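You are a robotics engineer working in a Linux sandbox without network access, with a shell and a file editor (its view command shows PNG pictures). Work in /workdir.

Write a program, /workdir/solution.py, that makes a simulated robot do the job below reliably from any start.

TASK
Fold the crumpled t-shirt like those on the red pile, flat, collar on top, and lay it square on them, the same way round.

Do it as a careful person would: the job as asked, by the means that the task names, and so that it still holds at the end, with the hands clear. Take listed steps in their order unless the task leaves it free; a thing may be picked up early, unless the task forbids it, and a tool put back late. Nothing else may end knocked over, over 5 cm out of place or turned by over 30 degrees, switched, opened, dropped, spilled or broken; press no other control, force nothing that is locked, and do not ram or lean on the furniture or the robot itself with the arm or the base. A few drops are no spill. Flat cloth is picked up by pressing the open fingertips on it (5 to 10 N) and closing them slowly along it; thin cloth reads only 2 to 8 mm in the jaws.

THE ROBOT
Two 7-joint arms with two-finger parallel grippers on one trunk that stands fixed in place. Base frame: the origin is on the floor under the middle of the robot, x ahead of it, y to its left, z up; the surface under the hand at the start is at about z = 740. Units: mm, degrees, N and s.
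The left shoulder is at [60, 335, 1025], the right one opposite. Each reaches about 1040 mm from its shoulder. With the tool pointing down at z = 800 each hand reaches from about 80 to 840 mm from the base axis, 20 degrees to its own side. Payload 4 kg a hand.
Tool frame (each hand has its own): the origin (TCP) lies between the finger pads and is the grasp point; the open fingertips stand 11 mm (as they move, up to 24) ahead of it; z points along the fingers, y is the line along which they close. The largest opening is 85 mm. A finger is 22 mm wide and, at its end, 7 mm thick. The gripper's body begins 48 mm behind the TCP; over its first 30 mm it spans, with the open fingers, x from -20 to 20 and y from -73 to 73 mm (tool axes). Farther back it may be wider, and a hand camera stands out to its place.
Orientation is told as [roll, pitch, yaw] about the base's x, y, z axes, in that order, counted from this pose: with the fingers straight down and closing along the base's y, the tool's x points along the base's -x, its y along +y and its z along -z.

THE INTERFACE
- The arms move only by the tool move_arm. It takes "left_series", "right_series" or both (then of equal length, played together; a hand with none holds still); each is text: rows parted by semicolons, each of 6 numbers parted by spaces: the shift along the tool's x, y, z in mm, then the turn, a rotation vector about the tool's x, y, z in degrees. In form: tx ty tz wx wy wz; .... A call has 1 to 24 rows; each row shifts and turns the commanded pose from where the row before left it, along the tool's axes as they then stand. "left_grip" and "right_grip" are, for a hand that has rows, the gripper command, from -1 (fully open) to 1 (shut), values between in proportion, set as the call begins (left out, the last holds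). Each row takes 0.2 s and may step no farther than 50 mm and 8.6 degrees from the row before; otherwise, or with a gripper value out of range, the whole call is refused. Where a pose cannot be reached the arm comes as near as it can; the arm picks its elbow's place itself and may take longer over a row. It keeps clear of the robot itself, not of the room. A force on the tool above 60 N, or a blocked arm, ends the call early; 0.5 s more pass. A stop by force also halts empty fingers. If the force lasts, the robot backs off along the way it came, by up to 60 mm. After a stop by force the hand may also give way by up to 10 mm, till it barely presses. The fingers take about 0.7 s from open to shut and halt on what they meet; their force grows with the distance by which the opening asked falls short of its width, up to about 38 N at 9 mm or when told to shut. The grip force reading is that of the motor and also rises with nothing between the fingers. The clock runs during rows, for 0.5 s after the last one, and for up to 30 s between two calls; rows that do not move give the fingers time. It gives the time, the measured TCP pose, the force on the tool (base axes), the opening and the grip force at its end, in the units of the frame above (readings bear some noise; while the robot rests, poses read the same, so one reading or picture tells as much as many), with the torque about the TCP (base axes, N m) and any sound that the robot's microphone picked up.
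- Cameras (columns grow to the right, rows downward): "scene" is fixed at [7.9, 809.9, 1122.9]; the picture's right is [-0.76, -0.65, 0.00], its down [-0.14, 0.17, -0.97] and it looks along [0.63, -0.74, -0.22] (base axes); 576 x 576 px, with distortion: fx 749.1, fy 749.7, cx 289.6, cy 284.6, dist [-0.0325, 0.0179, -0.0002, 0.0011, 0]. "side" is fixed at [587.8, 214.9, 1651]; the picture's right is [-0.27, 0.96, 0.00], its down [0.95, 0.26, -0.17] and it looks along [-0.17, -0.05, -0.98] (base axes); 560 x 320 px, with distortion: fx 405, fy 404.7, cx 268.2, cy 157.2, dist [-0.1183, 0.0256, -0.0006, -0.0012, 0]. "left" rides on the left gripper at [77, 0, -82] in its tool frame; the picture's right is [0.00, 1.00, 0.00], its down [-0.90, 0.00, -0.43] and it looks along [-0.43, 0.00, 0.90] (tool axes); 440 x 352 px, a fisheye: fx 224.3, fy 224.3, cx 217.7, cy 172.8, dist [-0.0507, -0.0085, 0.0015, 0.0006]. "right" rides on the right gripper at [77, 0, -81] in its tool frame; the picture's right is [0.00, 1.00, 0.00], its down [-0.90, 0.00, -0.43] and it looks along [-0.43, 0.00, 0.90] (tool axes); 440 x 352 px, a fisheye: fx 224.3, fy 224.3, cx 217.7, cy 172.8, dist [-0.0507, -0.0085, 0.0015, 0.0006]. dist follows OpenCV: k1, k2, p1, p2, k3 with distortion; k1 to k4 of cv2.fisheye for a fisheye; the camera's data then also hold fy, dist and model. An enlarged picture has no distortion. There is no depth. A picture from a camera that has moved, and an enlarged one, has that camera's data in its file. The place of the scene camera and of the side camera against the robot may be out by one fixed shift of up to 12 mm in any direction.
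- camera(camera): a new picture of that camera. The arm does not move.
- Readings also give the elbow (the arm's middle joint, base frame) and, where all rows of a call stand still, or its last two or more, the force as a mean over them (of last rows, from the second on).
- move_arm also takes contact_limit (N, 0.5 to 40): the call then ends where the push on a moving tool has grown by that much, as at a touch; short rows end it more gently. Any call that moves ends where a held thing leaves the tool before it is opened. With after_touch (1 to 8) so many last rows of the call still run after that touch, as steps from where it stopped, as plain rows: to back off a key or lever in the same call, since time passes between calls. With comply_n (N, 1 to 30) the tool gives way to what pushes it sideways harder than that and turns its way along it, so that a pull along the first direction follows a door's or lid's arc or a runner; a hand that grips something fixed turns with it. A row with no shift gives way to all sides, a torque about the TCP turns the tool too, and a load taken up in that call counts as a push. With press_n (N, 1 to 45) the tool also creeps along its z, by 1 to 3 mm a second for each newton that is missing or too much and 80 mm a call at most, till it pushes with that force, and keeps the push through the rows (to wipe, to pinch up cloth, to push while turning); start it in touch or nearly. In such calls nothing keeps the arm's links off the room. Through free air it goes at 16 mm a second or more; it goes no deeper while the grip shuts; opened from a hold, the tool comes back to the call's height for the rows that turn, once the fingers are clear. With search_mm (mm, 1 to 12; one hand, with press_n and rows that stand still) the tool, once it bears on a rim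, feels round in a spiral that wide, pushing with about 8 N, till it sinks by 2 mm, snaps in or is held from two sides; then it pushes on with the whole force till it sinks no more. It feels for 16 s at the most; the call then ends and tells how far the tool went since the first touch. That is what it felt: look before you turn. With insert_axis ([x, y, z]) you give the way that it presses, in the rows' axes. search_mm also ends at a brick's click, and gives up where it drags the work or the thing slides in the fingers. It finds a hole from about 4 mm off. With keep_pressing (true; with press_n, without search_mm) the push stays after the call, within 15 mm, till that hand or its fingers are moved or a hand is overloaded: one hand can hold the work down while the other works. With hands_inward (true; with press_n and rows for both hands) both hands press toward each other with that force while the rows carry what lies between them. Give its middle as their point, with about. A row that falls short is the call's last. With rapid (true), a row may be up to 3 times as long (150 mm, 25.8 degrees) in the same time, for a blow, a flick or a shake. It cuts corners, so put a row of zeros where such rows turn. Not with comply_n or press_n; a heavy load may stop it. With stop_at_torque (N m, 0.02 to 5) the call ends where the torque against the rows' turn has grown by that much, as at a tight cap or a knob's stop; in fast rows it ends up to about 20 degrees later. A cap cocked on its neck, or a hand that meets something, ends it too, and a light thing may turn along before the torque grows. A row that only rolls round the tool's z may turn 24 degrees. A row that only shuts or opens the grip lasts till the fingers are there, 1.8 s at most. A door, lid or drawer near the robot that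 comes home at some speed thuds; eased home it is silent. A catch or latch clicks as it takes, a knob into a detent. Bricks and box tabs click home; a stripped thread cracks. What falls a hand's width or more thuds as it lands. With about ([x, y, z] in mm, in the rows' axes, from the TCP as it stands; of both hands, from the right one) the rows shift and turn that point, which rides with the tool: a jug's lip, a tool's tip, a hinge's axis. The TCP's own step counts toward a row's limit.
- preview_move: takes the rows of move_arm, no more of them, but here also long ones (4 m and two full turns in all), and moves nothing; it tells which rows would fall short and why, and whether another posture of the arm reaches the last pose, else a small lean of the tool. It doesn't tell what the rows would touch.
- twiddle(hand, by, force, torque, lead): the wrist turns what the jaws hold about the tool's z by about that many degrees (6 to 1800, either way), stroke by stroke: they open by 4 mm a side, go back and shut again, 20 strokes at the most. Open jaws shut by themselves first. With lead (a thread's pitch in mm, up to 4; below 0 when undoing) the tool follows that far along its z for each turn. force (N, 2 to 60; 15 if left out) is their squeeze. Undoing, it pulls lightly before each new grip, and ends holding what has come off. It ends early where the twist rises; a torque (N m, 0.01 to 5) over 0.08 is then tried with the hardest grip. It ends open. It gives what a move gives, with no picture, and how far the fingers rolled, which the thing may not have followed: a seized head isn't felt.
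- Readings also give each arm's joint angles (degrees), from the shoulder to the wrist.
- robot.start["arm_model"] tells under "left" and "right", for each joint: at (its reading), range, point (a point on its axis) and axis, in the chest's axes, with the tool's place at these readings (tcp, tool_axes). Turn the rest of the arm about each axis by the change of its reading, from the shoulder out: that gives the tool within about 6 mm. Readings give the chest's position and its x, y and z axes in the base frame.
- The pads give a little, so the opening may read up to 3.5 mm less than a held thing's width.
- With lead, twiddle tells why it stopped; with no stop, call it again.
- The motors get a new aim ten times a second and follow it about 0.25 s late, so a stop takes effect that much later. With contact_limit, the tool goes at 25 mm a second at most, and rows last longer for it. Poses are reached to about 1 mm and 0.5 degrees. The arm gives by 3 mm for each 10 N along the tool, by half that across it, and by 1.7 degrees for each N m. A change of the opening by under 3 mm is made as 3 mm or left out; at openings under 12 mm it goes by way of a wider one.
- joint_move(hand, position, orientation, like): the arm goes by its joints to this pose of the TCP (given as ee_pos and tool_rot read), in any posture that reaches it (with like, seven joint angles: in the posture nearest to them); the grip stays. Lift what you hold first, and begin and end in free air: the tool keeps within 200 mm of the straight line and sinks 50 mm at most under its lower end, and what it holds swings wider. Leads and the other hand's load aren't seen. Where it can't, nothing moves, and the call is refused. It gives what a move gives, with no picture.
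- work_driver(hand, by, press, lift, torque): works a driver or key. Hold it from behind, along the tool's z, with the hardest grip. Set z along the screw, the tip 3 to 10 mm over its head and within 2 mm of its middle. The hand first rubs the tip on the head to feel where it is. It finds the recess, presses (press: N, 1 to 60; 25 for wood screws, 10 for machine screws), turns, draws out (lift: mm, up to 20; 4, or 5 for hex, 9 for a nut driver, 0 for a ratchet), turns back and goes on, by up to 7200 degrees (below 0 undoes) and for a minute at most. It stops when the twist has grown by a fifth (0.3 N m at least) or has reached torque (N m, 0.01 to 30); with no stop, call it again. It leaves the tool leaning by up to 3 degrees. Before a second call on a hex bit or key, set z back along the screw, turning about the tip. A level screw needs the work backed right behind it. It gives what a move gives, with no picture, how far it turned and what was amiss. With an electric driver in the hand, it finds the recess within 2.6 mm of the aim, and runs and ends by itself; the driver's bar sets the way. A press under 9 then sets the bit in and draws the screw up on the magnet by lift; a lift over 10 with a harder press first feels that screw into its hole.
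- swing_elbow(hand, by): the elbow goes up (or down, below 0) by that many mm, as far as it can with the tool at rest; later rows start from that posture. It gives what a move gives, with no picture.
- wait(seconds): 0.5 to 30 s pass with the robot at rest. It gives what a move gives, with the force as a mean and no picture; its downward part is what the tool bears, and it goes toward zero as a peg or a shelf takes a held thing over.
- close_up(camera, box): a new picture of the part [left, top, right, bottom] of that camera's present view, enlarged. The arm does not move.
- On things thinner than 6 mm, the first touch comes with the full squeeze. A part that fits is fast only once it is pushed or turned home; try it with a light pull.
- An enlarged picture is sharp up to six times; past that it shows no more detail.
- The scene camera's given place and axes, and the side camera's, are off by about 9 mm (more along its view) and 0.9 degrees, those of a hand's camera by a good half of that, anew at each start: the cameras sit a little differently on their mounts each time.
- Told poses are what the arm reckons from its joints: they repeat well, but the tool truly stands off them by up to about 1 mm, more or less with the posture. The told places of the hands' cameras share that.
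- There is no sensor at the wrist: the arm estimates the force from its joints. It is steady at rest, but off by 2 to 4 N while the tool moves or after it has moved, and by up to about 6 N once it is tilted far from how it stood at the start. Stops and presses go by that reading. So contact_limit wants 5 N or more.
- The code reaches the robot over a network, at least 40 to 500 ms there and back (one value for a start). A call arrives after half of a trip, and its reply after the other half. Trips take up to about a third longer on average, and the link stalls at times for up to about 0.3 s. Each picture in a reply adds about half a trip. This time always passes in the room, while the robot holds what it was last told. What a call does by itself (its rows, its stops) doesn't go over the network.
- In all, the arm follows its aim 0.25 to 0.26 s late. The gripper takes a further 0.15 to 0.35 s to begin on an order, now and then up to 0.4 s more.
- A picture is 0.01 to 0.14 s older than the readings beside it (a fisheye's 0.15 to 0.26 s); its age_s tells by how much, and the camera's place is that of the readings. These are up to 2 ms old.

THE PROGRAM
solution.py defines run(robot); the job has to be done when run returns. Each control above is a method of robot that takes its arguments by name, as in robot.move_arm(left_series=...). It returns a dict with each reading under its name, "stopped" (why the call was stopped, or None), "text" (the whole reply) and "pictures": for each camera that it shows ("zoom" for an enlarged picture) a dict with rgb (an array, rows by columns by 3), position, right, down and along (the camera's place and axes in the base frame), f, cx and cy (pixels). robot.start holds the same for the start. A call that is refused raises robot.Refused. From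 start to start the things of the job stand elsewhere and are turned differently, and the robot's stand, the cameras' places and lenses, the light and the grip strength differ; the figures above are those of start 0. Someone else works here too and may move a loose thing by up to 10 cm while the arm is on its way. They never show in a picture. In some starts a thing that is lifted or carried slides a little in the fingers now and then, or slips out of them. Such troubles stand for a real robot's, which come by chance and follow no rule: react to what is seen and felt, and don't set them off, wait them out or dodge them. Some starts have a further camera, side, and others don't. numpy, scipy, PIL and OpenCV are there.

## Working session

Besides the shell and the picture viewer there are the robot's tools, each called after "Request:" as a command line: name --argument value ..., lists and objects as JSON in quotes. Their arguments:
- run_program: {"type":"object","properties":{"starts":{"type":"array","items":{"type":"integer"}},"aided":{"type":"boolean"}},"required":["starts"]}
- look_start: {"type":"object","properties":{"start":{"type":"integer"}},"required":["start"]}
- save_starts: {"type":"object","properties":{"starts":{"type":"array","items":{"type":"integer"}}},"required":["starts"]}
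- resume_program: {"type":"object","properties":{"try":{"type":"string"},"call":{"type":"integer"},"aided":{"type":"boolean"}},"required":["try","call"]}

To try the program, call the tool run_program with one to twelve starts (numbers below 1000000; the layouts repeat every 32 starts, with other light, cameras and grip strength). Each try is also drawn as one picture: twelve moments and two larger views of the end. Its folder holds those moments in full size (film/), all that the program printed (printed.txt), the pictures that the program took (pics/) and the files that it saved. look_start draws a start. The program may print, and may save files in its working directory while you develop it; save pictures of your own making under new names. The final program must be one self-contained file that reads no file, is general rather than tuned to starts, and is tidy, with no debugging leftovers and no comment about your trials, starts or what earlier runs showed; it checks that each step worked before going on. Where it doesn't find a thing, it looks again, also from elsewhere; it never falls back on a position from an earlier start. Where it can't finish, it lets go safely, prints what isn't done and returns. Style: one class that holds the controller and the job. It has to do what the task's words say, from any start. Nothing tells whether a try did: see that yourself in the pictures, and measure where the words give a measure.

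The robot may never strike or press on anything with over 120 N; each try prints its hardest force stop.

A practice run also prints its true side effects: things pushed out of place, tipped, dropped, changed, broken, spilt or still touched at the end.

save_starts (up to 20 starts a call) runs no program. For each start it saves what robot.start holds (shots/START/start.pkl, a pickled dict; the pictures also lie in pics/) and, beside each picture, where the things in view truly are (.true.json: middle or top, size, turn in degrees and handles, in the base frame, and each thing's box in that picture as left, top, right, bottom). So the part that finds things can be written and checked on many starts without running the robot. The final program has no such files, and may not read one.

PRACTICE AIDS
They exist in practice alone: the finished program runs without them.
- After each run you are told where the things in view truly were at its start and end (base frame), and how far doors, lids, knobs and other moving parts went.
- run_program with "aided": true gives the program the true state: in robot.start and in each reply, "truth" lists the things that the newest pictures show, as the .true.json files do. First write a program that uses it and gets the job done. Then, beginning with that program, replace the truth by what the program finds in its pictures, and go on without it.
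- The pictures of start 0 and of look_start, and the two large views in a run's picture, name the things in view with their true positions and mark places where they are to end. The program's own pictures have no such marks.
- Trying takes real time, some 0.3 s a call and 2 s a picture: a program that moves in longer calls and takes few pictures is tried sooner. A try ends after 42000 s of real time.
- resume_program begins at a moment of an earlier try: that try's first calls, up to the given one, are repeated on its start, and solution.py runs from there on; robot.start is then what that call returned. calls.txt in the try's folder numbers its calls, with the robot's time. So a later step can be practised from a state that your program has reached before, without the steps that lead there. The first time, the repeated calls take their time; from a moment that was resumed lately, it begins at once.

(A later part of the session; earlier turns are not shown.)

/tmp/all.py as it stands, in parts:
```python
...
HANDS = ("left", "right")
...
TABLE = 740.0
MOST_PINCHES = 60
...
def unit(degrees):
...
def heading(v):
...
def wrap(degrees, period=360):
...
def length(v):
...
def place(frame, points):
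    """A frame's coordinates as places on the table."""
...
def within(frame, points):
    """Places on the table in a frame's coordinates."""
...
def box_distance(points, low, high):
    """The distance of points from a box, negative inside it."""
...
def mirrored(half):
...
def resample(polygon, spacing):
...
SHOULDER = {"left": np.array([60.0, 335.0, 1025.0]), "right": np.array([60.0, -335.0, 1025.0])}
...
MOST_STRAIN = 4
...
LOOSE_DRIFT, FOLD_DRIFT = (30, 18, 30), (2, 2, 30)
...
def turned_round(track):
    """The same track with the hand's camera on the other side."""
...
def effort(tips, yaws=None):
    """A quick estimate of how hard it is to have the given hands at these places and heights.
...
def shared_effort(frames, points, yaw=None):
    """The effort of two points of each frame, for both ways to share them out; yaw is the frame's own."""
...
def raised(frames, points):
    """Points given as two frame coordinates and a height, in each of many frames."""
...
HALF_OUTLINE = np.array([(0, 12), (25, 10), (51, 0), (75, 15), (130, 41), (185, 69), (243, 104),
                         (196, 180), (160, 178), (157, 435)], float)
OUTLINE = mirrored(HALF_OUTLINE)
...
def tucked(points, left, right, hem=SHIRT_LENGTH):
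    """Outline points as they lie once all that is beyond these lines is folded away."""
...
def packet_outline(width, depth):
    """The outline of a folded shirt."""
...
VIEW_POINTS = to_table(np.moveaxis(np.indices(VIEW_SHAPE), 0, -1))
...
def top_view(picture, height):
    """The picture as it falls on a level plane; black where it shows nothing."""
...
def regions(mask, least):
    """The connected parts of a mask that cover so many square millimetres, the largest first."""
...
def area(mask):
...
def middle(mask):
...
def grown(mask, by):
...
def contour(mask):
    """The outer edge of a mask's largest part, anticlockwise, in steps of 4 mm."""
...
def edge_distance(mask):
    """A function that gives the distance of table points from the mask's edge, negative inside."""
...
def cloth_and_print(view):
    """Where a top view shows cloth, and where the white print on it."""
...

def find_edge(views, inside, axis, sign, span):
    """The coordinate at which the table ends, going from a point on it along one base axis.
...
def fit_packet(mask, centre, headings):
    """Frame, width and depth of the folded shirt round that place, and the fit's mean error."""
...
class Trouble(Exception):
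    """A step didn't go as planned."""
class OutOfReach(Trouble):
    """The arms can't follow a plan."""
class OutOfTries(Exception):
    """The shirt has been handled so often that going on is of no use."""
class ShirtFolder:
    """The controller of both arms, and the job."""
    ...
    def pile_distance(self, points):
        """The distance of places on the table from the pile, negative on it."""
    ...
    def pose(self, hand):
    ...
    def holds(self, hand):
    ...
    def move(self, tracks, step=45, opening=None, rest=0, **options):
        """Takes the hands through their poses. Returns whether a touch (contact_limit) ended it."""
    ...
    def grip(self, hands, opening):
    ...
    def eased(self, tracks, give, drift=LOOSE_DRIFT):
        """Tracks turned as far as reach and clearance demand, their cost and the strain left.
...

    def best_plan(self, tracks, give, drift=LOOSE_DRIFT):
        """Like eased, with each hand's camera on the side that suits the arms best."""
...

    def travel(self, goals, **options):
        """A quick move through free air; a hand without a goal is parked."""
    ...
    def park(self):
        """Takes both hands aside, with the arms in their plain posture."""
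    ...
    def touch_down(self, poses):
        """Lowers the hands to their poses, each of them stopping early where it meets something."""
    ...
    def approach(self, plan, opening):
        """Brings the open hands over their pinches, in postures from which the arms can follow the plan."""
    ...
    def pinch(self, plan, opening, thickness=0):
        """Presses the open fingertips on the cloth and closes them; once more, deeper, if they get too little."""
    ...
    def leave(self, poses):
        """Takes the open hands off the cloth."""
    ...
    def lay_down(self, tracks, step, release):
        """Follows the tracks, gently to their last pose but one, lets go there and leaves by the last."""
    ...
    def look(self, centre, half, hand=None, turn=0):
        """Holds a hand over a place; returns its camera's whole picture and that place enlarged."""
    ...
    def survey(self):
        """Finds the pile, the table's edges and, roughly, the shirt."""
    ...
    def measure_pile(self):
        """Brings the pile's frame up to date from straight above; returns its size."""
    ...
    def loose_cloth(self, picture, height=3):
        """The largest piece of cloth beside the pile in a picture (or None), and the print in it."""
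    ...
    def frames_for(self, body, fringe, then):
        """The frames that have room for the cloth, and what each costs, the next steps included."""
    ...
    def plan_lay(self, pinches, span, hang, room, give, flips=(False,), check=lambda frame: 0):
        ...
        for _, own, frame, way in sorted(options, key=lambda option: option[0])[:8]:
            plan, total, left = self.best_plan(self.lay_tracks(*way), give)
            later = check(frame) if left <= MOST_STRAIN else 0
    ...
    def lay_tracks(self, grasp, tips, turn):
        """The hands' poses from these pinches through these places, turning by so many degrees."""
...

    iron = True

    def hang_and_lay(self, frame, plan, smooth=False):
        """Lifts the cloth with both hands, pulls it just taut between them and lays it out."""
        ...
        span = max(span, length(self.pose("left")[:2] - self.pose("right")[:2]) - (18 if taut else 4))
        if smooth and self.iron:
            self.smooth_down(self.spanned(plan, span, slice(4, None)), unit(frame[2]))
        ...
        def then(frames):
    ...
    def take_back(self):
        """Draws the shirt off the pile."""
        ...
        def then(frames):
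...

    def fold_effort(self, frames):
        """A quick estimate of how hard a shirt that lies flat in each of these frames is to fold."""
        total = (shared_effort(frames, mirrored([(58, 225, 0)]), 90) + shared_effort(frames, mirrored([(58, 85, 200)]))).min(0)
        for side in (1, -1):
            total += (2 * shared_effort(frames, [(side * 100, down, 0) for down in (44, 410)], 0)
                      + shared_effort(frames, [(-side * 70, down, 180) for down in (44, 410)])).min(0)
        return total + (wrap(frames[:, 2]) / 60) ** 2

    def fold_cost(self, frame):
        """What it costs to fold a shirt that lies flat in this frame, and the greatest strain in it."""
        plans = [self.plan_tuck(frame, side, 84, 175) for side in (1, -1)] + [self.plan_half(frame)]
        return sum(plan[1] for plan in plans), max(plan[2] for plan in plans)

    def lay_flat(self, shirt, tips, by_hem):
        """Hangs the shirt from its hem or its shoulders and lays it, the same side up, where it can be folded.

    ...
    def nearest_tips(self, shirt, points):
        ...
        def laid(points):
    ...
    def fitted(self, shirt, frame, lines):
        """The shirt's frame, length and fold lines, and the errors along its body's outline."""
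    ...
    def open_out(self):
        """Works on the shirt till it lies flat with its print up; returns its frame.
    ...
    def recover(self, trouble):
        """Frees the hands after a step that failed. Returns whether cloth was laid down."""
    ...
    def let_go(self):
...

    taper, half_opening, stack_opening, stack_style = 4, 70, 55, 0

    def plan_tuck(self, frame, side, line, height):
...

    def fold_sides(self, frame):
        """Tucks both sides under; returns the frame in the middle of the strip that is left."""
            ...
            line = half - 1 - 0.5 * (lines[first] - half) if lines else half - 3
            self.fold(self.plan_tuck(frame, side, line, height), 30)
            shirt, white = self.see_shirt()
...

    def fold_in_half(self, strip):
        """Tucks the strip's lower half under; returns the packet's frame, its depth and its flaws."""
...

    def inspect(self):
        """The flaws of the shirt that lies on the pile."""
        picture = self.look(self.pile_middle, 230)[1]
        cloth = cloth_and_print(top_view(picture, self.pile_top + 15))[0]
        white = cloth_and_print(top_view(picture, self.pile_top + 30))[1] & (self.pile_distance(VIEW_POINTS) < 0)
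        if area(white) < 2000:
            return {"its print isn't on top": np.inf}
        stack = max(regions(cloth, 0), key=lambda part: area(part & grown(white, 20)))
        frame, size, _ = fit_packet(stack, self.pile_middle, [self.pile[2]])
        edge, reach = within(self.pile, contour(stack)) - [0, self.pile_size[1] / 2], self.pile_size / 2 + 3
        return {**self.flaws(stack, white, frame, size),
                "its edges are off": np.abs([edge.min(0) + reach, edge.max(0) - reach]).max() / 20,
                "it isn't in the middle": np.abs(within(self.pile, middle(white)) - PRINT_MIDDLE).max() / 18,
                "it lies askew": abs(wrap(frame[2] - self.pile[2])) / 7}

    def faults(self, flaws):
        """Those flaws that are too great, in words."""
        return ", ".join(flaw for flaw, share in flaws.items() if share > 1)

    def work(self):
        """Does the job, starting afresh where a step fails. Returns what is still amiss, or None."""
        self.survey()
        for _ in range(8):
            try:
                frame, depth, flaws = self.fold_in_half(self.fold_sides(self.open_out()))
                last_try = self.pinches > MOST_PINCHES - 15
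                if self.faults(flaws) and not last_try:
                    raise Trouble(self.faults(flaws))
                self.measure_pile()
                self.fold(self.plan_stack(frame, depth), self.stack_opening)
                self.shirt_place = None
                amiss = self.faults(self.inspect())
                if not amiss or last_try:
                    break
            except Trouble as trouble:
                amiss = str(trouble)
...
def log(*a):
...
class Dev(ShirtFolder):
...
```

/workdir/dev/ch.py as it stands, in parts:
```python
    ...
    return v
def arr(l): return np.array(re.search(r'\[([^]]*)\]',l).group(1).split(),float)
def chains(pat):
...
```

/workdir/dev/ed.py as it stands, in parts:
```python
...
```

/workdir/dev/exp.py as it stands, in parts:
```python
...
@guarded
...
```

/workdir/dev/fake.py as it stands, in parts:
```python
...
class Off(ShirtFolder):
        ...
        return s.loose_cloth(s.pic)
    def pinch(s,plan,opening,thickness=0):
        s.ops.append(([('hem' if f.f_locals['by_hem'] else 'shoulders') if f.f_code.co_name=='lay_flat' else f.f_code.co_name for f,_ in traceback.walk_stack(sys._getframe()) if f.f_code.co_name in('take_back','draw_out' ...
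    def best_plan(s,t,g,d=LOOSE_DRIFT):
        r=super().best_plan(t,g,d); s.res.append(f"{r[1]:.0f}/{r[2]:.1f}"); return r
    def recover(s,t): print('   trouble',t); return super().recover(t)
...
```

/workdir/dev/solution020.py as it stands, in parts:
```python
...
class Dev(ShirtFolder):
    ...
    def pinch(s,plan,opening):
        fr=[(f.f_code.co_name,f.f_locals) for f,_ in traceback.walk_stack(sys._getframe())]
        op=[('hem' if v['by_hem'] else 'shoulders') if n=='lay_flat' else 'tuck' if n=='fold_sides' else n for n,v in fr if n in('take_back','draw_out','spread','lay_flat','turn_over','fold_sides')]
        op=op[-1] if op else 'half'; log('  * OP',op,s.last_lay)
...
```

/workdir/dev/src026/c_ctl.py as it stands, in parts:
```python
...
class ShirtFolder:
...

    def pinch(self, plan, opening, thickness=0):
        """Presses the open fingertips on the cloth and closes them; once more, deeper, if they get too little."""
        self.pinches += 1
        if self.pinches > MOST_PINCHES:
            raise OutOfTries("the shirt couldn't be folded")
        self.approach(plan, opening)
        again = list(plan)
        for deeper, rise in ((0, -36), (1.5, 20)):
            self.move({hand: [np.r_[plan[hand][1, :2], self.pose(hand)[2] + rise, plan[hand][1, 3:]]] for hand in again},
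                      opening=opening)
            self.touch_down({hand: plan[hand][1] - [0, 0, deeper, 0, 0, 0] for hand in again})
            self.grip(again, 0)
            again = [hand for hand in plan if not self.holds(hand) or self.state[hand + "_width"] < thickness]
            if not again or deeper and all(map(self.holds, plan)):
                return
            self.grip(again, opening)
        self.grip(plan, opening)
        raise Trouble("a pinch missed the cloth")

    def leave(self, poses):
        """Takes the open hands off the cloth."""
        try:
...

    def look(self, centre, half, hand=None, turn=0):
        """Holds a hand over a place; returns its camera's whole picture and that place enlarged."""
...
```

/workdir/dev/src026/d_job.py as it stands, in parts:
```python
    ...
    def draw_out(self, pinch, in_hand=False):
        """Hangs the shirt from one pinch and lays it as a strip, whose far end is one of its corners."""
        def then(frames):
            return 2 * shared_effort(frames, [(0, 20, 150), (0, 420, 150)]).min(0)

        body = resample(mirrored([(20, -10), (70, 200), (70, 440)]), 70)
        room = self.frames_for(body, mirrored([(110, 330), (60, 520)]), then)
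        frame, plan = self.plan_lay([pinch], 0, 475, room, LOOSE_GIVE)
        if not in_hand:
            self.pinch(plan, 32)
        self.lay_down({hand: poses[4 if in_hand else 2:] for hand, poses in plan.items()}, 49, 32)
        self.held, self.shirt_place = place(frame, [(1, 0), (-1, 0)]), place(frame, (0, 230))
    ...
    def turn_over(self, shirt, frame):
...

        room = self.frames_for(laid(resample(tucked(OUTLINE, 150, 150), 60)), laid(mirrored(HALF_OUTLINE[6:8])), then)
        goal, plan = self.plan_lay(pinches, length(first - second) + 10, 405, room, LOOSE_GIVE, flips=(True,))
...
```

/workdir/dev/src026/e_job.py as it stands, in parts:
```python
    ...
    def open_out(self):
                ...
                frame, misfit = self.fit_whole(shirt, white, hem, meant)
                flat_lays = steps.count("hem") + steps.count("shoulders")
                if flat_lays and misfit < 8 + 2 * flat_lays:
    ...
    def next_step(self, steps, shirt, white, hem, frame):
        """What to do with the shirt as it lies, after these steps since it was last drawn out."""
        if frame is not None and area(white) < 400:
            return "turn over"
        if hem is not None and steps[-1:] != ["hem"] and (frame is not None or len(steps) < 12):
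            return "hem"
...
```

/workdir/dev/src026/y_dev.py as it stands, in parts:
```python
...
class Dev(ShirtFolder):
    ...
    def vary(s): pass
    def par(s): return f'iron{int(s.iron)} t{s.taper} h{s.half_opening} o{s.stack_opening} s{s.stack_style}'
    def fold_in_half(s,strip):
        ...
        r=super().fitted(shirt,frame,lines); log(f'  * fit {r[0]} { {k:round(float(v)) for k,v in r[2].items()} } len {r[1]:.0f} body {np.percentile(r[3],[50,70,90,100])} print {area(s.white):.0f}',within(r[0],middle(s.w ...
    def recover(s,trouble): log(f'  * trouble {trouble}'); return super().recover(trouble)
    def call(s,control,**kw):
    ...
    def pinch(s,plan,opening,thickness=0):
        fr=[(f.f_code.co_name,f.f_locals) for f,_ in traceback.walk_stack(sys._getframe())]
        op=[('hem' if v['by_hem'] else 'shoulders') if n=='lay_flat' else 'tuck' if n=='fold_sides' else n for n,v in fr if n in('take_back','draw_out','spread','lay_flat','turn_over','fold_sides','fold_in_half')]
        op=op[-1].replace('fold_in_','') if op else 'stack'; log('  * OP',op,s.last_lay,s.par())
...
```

```bash
cd /workdir; cat > dev/t2.py <<'E'
from ed import *
# controller: plans as lists
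cut('c_ctl','    def best_plan(','    def travel(','''    def plans_for(self, tracks, give, drift=LOOSE_DRIFT):
        """What eased gives for each side that the hands' cameras may be on, the best first."""
        plans = [(None, np.inf, np.inf)]
        for flips in itertools.product((False, True), repeat=len(tracks)):
            wanted = {hand: turned_round(track) if flip else np.array(track, float)
                      for (hand, track), flip in zip(tracks.items(), flips)}
            twist = [np.abs(wrap(w[:, 3] - heading(w[:, :2] - SHOULDER[hand][:2]))).max()
                     for hand, w in wanted.items()]
            if max(twist) < 170:
                poses, cost, left = self.eased(wanted, give, drift)
                plans.append((poses, cost + sum(twist) / 200, left))
        return sorted(plans, key=lambda plan: plan[1])

    def fold_plans(self, tracks, give):
        """The plans for the two tracks of a fold, whichever hand takes which, the best first."""
        return sorted((plan for order in (HANDS, HANDS[::-1])
                       for plan in self.plans_for(dict(zip(order, tracks)), give, FOLD_DRIFT)), key=lambda plan: plan[1])

''')
sub('d_job','self.best_plan(self.lay_tracks(*way), give)','self.plans_for(self.lay_tracks(*way), give)[0]')
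sub('d_job','    iron = True\n\n','')
sub('d_job','if smooth and self.iron:','if smooth:')
cut('d_job','    def fold_effort(','    def lay_flat(','''    def fold_effort(self, frames):
        """A quick estimate of how hard a shirt that lies flat in each of these frames is to fold and stack."""
        total = (shared_effort(frames, mirrored([(58, 225, 0)]), 90) + shared_effort(frames, mirrored([(58, 85, 280)]))
                 + sum(shared_effort(self.pile[None], mirrored([point])) for point in ((58, 20, 260), (58, 190, 50)))).min(0)
        for side in (1, -1):
            total += (2 * shared_effort(frames, [(side * 100, down, 0) for down in (44, 410)], 0)
                      + shared_effort(frames, [(-side * 70, down, 180) for down in (44, 410)])).min(0)
        return total + (wrap(frames[:, 2] - self.pile[2] / 2) / 50) ** 2

    def fold_cost(self, frame):
        """What it costs to fold and stack a shirt that lies flat in this frame, and the greatest strain in it."""
        plans = [self.tuck_plans(frame, side, 84, 175)[0] for side in (1, -1)] + [self.stack_plans(frame)[0]]
        return sum(plan[1] for plan in plans), max(plan[2] for plan in plans)

''')
cut('e_job','    taper, half_opening','    def fold_sides(','''    taper, apart, land = 2, 58, 0

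    def tuck_plans(self, frame, side, line, height):
        """Plans to lift the shirt along a line and lay it back so that the side beyond ends up under."""
        path = [(0, 90, 0), (0, -0.5, 0), (-0.8 * height, height, 0), (-0.95 * height, height - 5, 0),
                (-65, 55, 20), (-15, 20, 30), (20, 6, 30), (10, 70, 15)]
        tracks = [[(*place(frame, (side * (line + wider + out), down)), TABLE + up, frame[2], 0, -side * roll)
                   for out, up, roll in path] for wider, down in ((-self.taper, 44), (self.taper, self.shirt_length - 17))]
        return self.fold_plans(tracks, [(14, 45, roll) for roll in (10, 0, 30, 30, 20, 20, 20, 40)])

    def stack_plans(self, strip):
        """Plans to lift the strip across its middle and lay it on the pile so that its lower half ends up under."""
        fold, top = self.pile_size[1] + 3, self.pile_top + 6
        goal = np.r_[self.pile[:2], strip[2] + wrap(self.pile[2] - strip[2])]
        path = [(strip, fold, TABLE + 90, 0), (strip, fold, TABLE - 1, 0), (strip, fold - 85, TABLE + 125, 12),
                (strip, fold - 130, top + 235, 25), (goal, 15 - self.land, top + 225, 25), (goal, 25 - self.land, top + 195, 25),
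                (goal, 96, top + 150, 25), (goal, 160, top + 60, 25), (goal, fold - 33, top + 8, 35), (goal, fold - 9, top + 60, 25)]
        tracks = [[(*place(at, (side * self.apart, down)), z, at[2] + 90, 0, -lean) for at, down, z, lean in path] for side in (1, -1)]
        return self.fold_plans(tracks, [(10, 25, roll) for roll in (10, 4, 30, 40, 45, 45, 40, 35, 30, 40)])

    def fold(self, plans, opening, thickness=0):
        """Carries out the best of these plans that the arms can follow."""
        for tracks in (plan[0] for plan in plans if plan[2] <= 2 * MOST_STRAIN):
            with suppress(OutOfReach):
                self.pinch(tracks, opening, thickness)
                break
        else:
            raise OutOfReach("the arms can't reach the fold")
        self.held = None
        self.lay_down({hand: poses[2:] for hand, poses in tracks.items()}, 35, 24)

''')
sub('e_job','self.fold(self.plan_tuck(frame, side, line, height), 30)','self.fold(self.tuck_plans(frame, side, line, height), 30)')
cut('e_job','    def fold_in_half(',None,'''    def inspect(self):
        """How far the shirt on the pile is off in each respect, as shares of what may pass."""
        picture = self.look(self.pile_middle, 230)[1]
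        white = cloth_and_print(top_view(picture, self.pile_top + 30))[1] & (self.pile_distance(VIEW_POINTS) < 0)
        if area(white) < 2000:
            return {"its print isn't on top": np.inf}
        shirt = topmost_shirt(top_view(picture, self.pile_top + 15), white)
        frame, size, _ = fit_packet(shirt, self.pile_middle, [self.pile[2]])
        edge, wanted = contour(shirt), self.pile_size + 6
        own, on_pile = within(frame, edge), within(self.pile, edge) - [0, self.pile_size[1] / 2]
        missing = edge_distance(shirt)(place(frame, resample(packet_outline(*size), 6)))
        return {"its size is off": np.abs([size - wanted, np.ptp(own, axis=0) - wanted - 4]).max() / 20,
                "a part sticks out": box_distance(own, size * [-0.5, 0], size * [0.5, 1]).max() / 13,
                "it isn't square": missing.max() / 18,
                "its collar isn't in the middle": abs(within(frame, middle(white))[0]) / 14,
                "its edges are off": np.abs([on_pile.min(0) + wanted / 2, on_pile.max(0) - wanted / 2]).max() / 20,
                "it lies askew": abs(wrap(frame[2] - self.pile[2])) / 7}

    def work(self):
        """Does the job, starting afresh where a step fails. Returns what is still amiss, or None."""
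        self.survey()
        for _ in range(8):
            try:
                strip = self.fold_sides(self.open_out())
                self.measure_pile()
                self.fold(self.stack_plans(strip), 70, 5.5)
                self.shirt_place = None
                amiss = ", ".join(flaw for flaw, share in self.inspect().items() if share > 1)
                if not amiss or self.pinches > MOST_PINCHES - 15:
                    break
            except Trouble as trouble:
                amiss = str(trouble)
                self.recover(trouble)
        return amiss or None
''')
sub('b_see','def find_edge(','''def topmost_shirt(view, white):
    """The shirt with this print in a top view of the pile, whose own cloth is of a deeper red."""
    stack = max(regions(cloth_and_print(view)[0], 0), key=lambda part: area(part & grown(white, 20)))
    r, g, b = np.moveaxis(cv2.GaussianBlur(view.astype(np.float32), (0, 0), 0.8), -1, 0)
    pallor = (g + b) / (r + 1)
    bare = ndimage.binary_opening(stack & (pallor < 0.86 * np.median(pallor[stack])))
    return ndimage.binary_fill_holes(regions(stack & ~grown(bare, 6), 0)[0])


def find_edge(''')
E
python3 dev/t2.py 2>&1 || (cd dev; python3 t2.py); cat dev/zs.py dev/lib.py | head -60
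```

```text
from lib import *
import re,ast
def steps(d):
    T=[];t=None
    for ln in open(d+'/log.txt'):
        if ln.startswith('   truth'): t=ast.literal_eval(ln[9:])
        m=re.match(r'  \* SEE (\d+)',ln)
        if m: T.append(t)
    return T
def zoom(d,n,half=290,g=1.1):
    s=pickle.load(open(f'{d}/s{n:02d}.pkl','rb')); t=steps(d)[n-1]; c=s['shirt_place']
    k=int(2*half/g); P=np.dstack([c[0]+half-g*np.indices((k,k))[0],c[1]+half-g*np.indices((k,k))[1],np.full((k,k),743.)])
    px=project(s['pic'],P).astype(np.float32); v=cv2.remap(np.ascontiguousarray(s['pic']['rgb'][:,:,::-1]),px[...,0],px[...,1],cv2.INTER_CUBIC)
    v=cv2.convertScaleAbs(v,alpha=1.35)
    if t:
        for nm,p in zip(['H1','H2','S1','S2','N'],t['own_corners']+[t['neck']]):
            q=(int((c[1]+half-p[1])/g),int((c[0]+half-p[0])/g)); cv2.circle(v,q,3,(0,255,255),-1); cv2.putText(v,f'{nm} {p[2]-740:.0f}',(q[0]+4,q[1]),0,0.45,(255,255,0),1)
    return v
if __name__=='__main__':
    L=[(a.split(':')[0],int(n)) for a in sys.argv[1:] for n in a.split(':')[1].split(',')]
    mont([zoom('runs/'+d.replace('_','_start'),n) for d,n in L],3,labels=[f'{d}:{n}' for d,n in L])
import sys,glob,json,pickle,time
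sys.path.insert(0,'/workdir/dev')
from mont import mont,G
open('/tmp/all.py','w').write(''.join(open(f).read() for f in sorted(glob.glob('/workdir/dev/src/*.py')))); exec(compile(open('/tmp/all.py').read(),'/tmp/all.py','exec'))
def pic(f):
    p=json.load(open(f[:-4]+'.json')); p['rgb']=cv2.imread(f)[:,:,::-1].copy(); return p
def crop(v,c,h=160):
    c=to_cells(c).astype(int)+300
    return np.ascontiguousarray(np.pad(v,((300,300),(300,300),(0,0)))[c[0]-h:c[0]+h,c[1]-h:c[1]+h])
def draw(v,pts,col=(0,255,0),closed=True):
    cv2.polylines(v,[np.round(to_cells(pts)[:,::-1]*8).astype(np.int32)],closed,col,1,cv2.LINE_AA,3)
def dot(v,p,col=(0,255,0),r=3): cv2.circle(v,tuple(int(x) for x in to_cells(p)[::-1]),r,col,-1)
```

```bash
cd /workdir; cat > dev/t.py <<'E'
from st import *
import re
T=[];L=[];R=[]
for d in G('runs/02[0-6]_*'):
    try: lines=open(d+'/log.txt').read().split('\n')
    except: continue
    op=None;n=0;cur=None;res={}
    for l in lines:
        if '* OP' in l: op=l.split()[2]; 
        elif '* trouble' in l: op='x'
        elif '* SEE' in l: n=int(l.split()[2]); cur=op
        elif '* fit' in l and cur in('hem','shoulders') and '{}' in l:
            fr=np.array(re.search(r'\[([^]]*)\]',l).group(1).split(),float); res[n]=(cur,fr)
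    for n,(op,fr) in res.items():
        b,p=load(d,n); shirt,white=b.loose_cloth(p)
        if shirt is None: continue
        e=b.fitted(shirt,fr,{})[3]
        if np.percentile(e,70)>=16: continue
        dist=edge_distance(shirt)(place(fr,mirrored([(135,62)])))
        R.append((dist.max(),dist.min(),area(white),d,n,op,fr,b,p))
R.sort(key=lambda r:-r[0]); print(len(R)); print([round(r[0]) for r in R])
for r in [r for r in R if r[2]<2000][:32]:
    v=top_view(r[8],743); draw(v,place(r[6],OUTLINE)); T.append(crop(v,place(r[6],(0,210)),150)[:,:,::-1]); L.append(f'{r[3][5:].replace("start","")}/{r[4]} {r[0]:.0f} {r[1]:.0f} p{r[2]:.0f}')
mont(T,8,labels=L,scale=0.75)
E
python3 dev/t.py
```

```text
119
[61, 57, 42, 38, 36, 29, 28, 28, 26, 23, 21, 19, 16, 12, 12, 10, 8, 8, 8, 8, 7, 5, 5, 5, 4, 3, 1, 1, 0, -1, -1, -2, -2, -2, -2, -2, -3, -3, -3, -4, -4, -5, -5, -5, -6, -6, -7, -7, -7, -7, -8, -8, -8, -9, -9, -9, -9, -10, -10, -10, -10, -11, -11, -11, -11, -11, -12, -12, -12, -12, -12, -12, -12, -13, -13, -13, -13, -13, -13, -13, -13, -14, -14, -14, -14, -14, -14, -14, -14, -14, -15, -15, -15, -15, -15, -15, -15, -15, -16, -16, -16, -16, -16, -16, -16, -16, -16, -16, -16, -16, -17, -17, -17, -17, -18, -18, -20, -23, -25]
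```

View /workdir/dev/v.png

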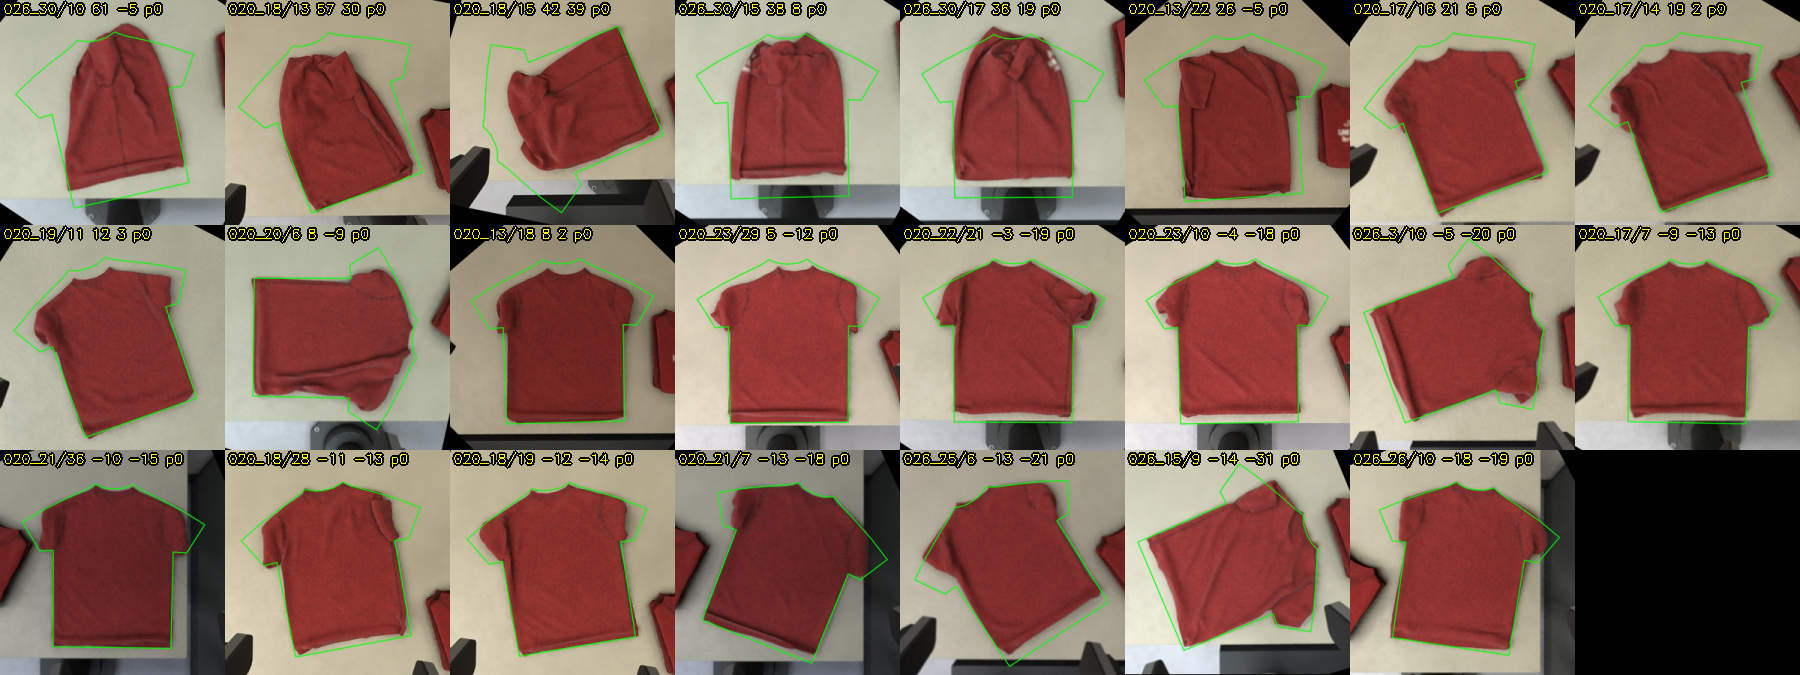

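```bash
cd /workdir; sed -i 's/^T=\[\];L=\[\];R=\[\]/T=[];L=[];R=[]/; s/R.append((dist.max(),dist.min(),area(white),d,n,op,fr,b,p))/R.append((dist.max(),area(shirt)\/1000,area(white),d,n,op,fr,b,p))/; s/^for r in \[r for r in R if r\[2\]<2000\].*/print([round(r[1]) for r in R if r[2]<400]); print(sorted(round(r[1]) for r in R if r[2]>=400)); print(area(filled(OUTLINE+500))); sys.exit()\nfor r in []:/' dev/t.py; python3 dev/t.py | tail -3
```

```text
[100, 101, 99, 98, 106, 111, 120, 121, 125, 125, 123, 130, 128, 129, 130, 126, 136, 128, 135, 133, 123, 128, 138]
[112, 114, 114, 114, 115, 115, 116, 117, 119, 119, 120, 121, 121, 121, 124, 124, 125, 126, 126, 127, 127, 127, 127, 127, 127, 127, 127, 128, 128, 128, 128, 129, 129, 129, 129, 130, 130, 130, 130, 130, 131, 131, 131, 131, 132, 132, 132, 132, 132, 132, 132, 132, 132, 133, 133, 133, 133, 133, 133, 133, 134, 134, 134, 134, 134, 134, 134, 135, 135, 135, 135, 136, 136, 136, 137, 137, 137, 137, 137, 138, 139, 139, 139, 139, 139, 139, 139, 139, 140, 140, 140, 141, 141, 142, 142, 147]
145816.0
```

```bash
cd /workdir; cat > dev/t2.py <<'E'
from ed import *
sub('e_job','''        if frame is not None and area(white) < 400:
            return "turn over"
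''','''        if frame is not None and area(white) < 400 and steps[-1:] in (["hem"], ["shoulders"]):
            # Too little cloth shows where the shirt has been flattened from the side.
            return "turn over" if area(shirt) > 116000 else "draw out"
''')
sub('e_job','''                flat_lays = steps.count("hem")''','''                if setbacks and hem is None and frame is not None:
                    hem = self.nearest_tips(shirt, place(frame, mirrored([HALF_OUTLINE[-1]])))
                flat_lays = steps.count("hem")''')
cut('d_job','''        def then(frames):
            left, right = np.swapaxes(raised(frames, np.c_[laid''','        room = self.frames_for(laid(','''        def then(frames):
            total = 0
            for down, weight in ((415, 2), (70, 1)):
                left, right = np.swapaxes(raised(frames, np.c_[laid([(-140, down), (140, down)]), [0, 0]]), 0, 1)
                up = heading(left - right) - 90
                total += weight * np.minimum(effort({"left": left, "right": right}, dict.fromkeys(HANDS, up)), 25)
            return total + (wrap(up) / 50) ** 2

''')
cut('c_ctl','    def pinch(','    def leave(','''    def pinch(self, plan, opening, thickness=0):
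        """Presses the open fingertips on the cloth and closes them; once more, a little aside, if they get too little."""
        self.approach(plan, opening)
        self.pinches += 1
        if self.pinches > MOST_PINCHES:
            raise OutOfTries("the shirt couldn't be folded")
        spots, rise = {hand: poses[1] for hand, poses in plan.items()}, -36
        for last in (False, True):
            self.move({hand: [np.r_[spot[:2], self.pose(hand)[2] + rise, spot[3:]]] for hand, spot in spots.items()},
                      opening=opening)
            self.touch_down(spots)
            self.grip(spots, 0)
            weak = [hand for hand in spots if not self.holds(hand) or not last and self.state[hand + "_width"] < thickness]
            if not weak:
                return
            self.grip(plan if last else weak, opening)
            aside = {hand: unit(heading(spots[hand][:2] - self.shirt_place)) * (7 if thickness else -5) for hand in weak}
            spots, rise = {hand: spots[hand] + np.r_[aside[hand], -1.5, 0, 0, 0] for hand in weak}, 20
        raise Trouble("a pinch missed the cloth")

''')
sub('y_dev',"return f'iron{int(s.iron)} t{s.taper} h{s.half_opening} o{s.stack_opening} s{s.stack_style}'","return f't{s.taper} a{s.apart} l{s.land}'")
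cut('y_dev','    def fold_in_half','    def inspect','')
sub('y_dev',"'fold_sides','fold_in_half')]","'fold_sides')]")
cut('y_dev','    def best_plan','    def look','''    def plans_for(s,tracks,give,drift=LOOSE_DRIFT):
        r=super().plans_for(tracks,give,drift); log(f'      plan {list(tracks)} {r[0][1]:.1f} {r[0][2]:.1f}'); return r
''')
E
cd dev; python3 t2.py; cd ..; sed -i 's/def best_plan(s,t,g,d=LOOSE_DRIFT):/def plans_for(s,t,g,d=LOOSE_DRIFT):/; s/r=super().best_plan(t,g,d); s.res.append(f"{r\[1\]:.0f}\/{r\[2\]:.1f}")/r=super().plans_for(t,g,d); s.res.append(f"{r[0][1]:.0f}\/{r[0][2]:.1f}")/' dev/fake.py
cat > dev/smoke.py <<'E'
from fake import *
class T(Off):
    def see_shirt(s,height=3): return s.script.pop(0)
    def pinch(s,plan,opening,thickness=0): ShirtFolder.pinch(s,plan,opening,thickness)
b=T(FakeRobot()).setup('runs/020_start16',7); sh,wh=b.loose_cloth(b.pic)
def st(d,n,h=3): o=Off(FakeRobot()).setup(d,n); return o.loose_cloth(o.pic,h)
b.script=[st('runs/020_start16',n) for n in (6,7,8,9)]; b.held=None
f=b.open_out(); print(f,b.shirt_length)
f=b.fold_sides(f); print(f,b.shirt_length)
b.fold(b.stack_plans(f),70,5.5); print(b.res[-4:])
b.robot.w['left']=3.; b.state=b.robot.read(); print(b.let_go(),b.shirt_place)
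b.take_back()
for f in G('runs/026_*/final*.pkl'):
    s=pickle.load(open(f,'rb')); b=T(FakeRobot()); vars(b).update({k:s[k] for k in('pile','pile_size','pile_top','edges')}); b.look=lambda *a:(None,s['shots'][0]); print(f[9:],{k[-9:]:round(float(v),2) for k,v in b.inspect().items()})
E
time python3 dev/smoke.py; cat dev/lab.py | head -40; cat dev/mkl.sh dev/lr.sh; python3 -c "
import pickle; d=pickle.load(open('dev/layouts.pkl','rb')); print(type(d)); print(list(d.items())[:2])"
```

```text
[771.7 176.8  17.6] 423.89761042107045
[777.2 179.4  17.5] 425.6708130279253
['1/0.2', '12/0.2', '12/0.2', '572/7.7']
True [448.1 111.5]
start0/final1.pkl {'ze is off': 2.97, 'ticks out': 4.5, "'t square": 1.23, 'he middle': 1.23, 's are off': 1.04, 'ies askew': 1.07}
start24/final1.pkl {'ze is off': 1.9, 'ticks out': 2.11, "'t square": 1.36, 'he middle': 0.47, 's are off': 1.31, 'ies askew': 0.62}
start25/final1.pkl {'ze is off': 0.48, 'ticks out': 0.44, "'t square": 0.71, 'he middle': 0.33, 's are off': 0.7, 'ies askew': 0.1}
start26/final1.pkl {'ze is off': 0.42, 'ticks out': 1.18, "'t square": 0.87, 'he middle': 0.17, 's are off': 0.75, 'ies askew': 1.4}
start27/final1.pkl {'ze is off': 0.33, 'ticks out': 0.5, "'t square": 0.66, 'he middle': 0.31, 's are off': 0.52, 'ies askew': 0.17}
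start27/final2.pkl {'ze is off': 0.49, 'ticks out': 0.48, "'t square": 0.71, 'he middle': 0.25, 's are off': 1.16, 'ies askew': 0.02}
start28/final1.pkl {'ze is off': 0.26, 'ticks out': 0.34, "'t square": 0.71, 'he middle': 0.28, 's are off': 0.64, 'ies askew': 0.04}
start29/final1.pkl {'ze is off': 0.84, 'ticks out': 2.12, "'t square": 2.5, 'he middle': 1.78, 's are off': 1.3, 'ies askew': 0.28}
start31/final1.pkl {'ze is off': 1.59, 'ticks out': 2.5, "'t square": 1.71, 'he middle': 0.72, 's are off': 1.61, 'ies askew': 0.1}
@guarded
def run(robot):
    s=Lab(robot).restore('020_start16',9); f=np.array([777.7,175.7,18.]); f=np.r_[place(f,(5,0)),f[2]]
    shirt,white=s.see_shirt(); e=within(f,contour(shirt)); end=e[:,1].max(); row=e[np.abs(e[:,1]-end+20)<8]; cx=(row[:,0].min()+row[:,0].max())/2; log('edge',end,cx,e[:,1].min())
    g=s.pile; top=s.pile_top+6-TABLE; fold=s.pile_size[1]+6
    path=[(f,cx,end-18,95,20),(f,cx,end-18,6,20),(f,cx,end-90,150,10),(f,cx,end-150,top+255,10),(g,0,-35,top+250,10),(g,0,-35,top+205,10),(g,0,fold-80,top+50,20),(g,0,fold-14,top+8,35),(g,0,fold+10,top+60,25)]
    t={'right':turned_round([(*place(a,(x,d)),TABLE+z,a[2]+90,0,-l) for a,x,d,z,l in path])}
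    s.pinch(t,55); s.snap('pinched',f,s.pose('right')[:3])
    s.go(t,2,4,step=35); s.snap('hang',np.r_[s.pose('right')[:2],f[2]])
    s.go(t,4,6,step=35); s.snap('over',g)
    s.lay_down({h:p[6:] for h,p in t.items()},35,24)
    s.top('packet',g,s.pile_top+15); s.snap('packet',g,np.r_[s.pile_middle,790],hands=False)
cd /workdir; cat dev/src/*.py dev/labbase.py dev/lab.py > solution.py; python3 -m py_compile solution.py; date
date; cd /workdir; d=$(ls -d runs/* | tail -1); echo $d; grep -vE "truth|plan|look>|park>|PILE" $d/log.txt | sed -E 's/ q\[[^]]*\]//g' | cut -c1-${1:-200}; tail -1 $d/calls.txt; cp $d/lab.png dev/v.png
<class 'dict'>
[(0, {'edges': array([[ 284., -498.],
       [1070.,  992.]]), 'pile': array([707.23776358, -25.98280129,  -6.52629966]), 'pile_size': array([178., 218.]), 'pile_top': 782.0}), (1, {'edges': array([[ 182., -796.],
       [ 956.,  694.]]), 'pile': array([ 500.20775394, -398.17582569,  -19.80048144]), 'pile_size': array([178., 218.]), 'pile_top': 782.0})]
real	0m38.152s
user	0m53.945s
sys	0m0.511s
```

```bash
cd /workdir; cat > dev/dry.py <<'E'
@guarded
def run(robot):
    s=Dev(robot); s.survey(); log('  * pile',s.pile,s.pile_size,s.pile_top,s.edges.tolist())
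    body,sleeves=resample(tucked(OUTLINE,160,160),60),mirrored(HALF_OUTLINE[5:8])
    frames,cost=s.frames_for(body,sleeves,s.fold_effort)
    for _ in range(3):
        k=cost.argmin(); f=frames[k]; c=cost[k]; cost=np.where((length(frames[:,:2]-f[:2])<150)&(np.abs(wrap(frames[:,2]-f[2]))<25),np.inf,cost)
        out=[]
        for plans in (s.stack_plans(f),):
            for p in plans[:3]:
                if p[2]>8: break
                try: s.approach(p[0],70); r='ok'
                except Trouble as e: r='FAIL'
                out.append(f"{p[1]:.0f}/{p[2]:.1f} {r} pitch {[round(v[4,4]) for v in p[0].values()]} roll {[round(v[4,5]) for v in p[0].values()]} {[round(v[8,5]) for v in p[0].values()]}")
                if r=='ok': break
        log('  * DRY',f,round(c),out)
    s.park()
E
sh dev/mk.sh dev/dry.py
```

```text
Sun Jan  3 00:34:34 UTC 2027
```

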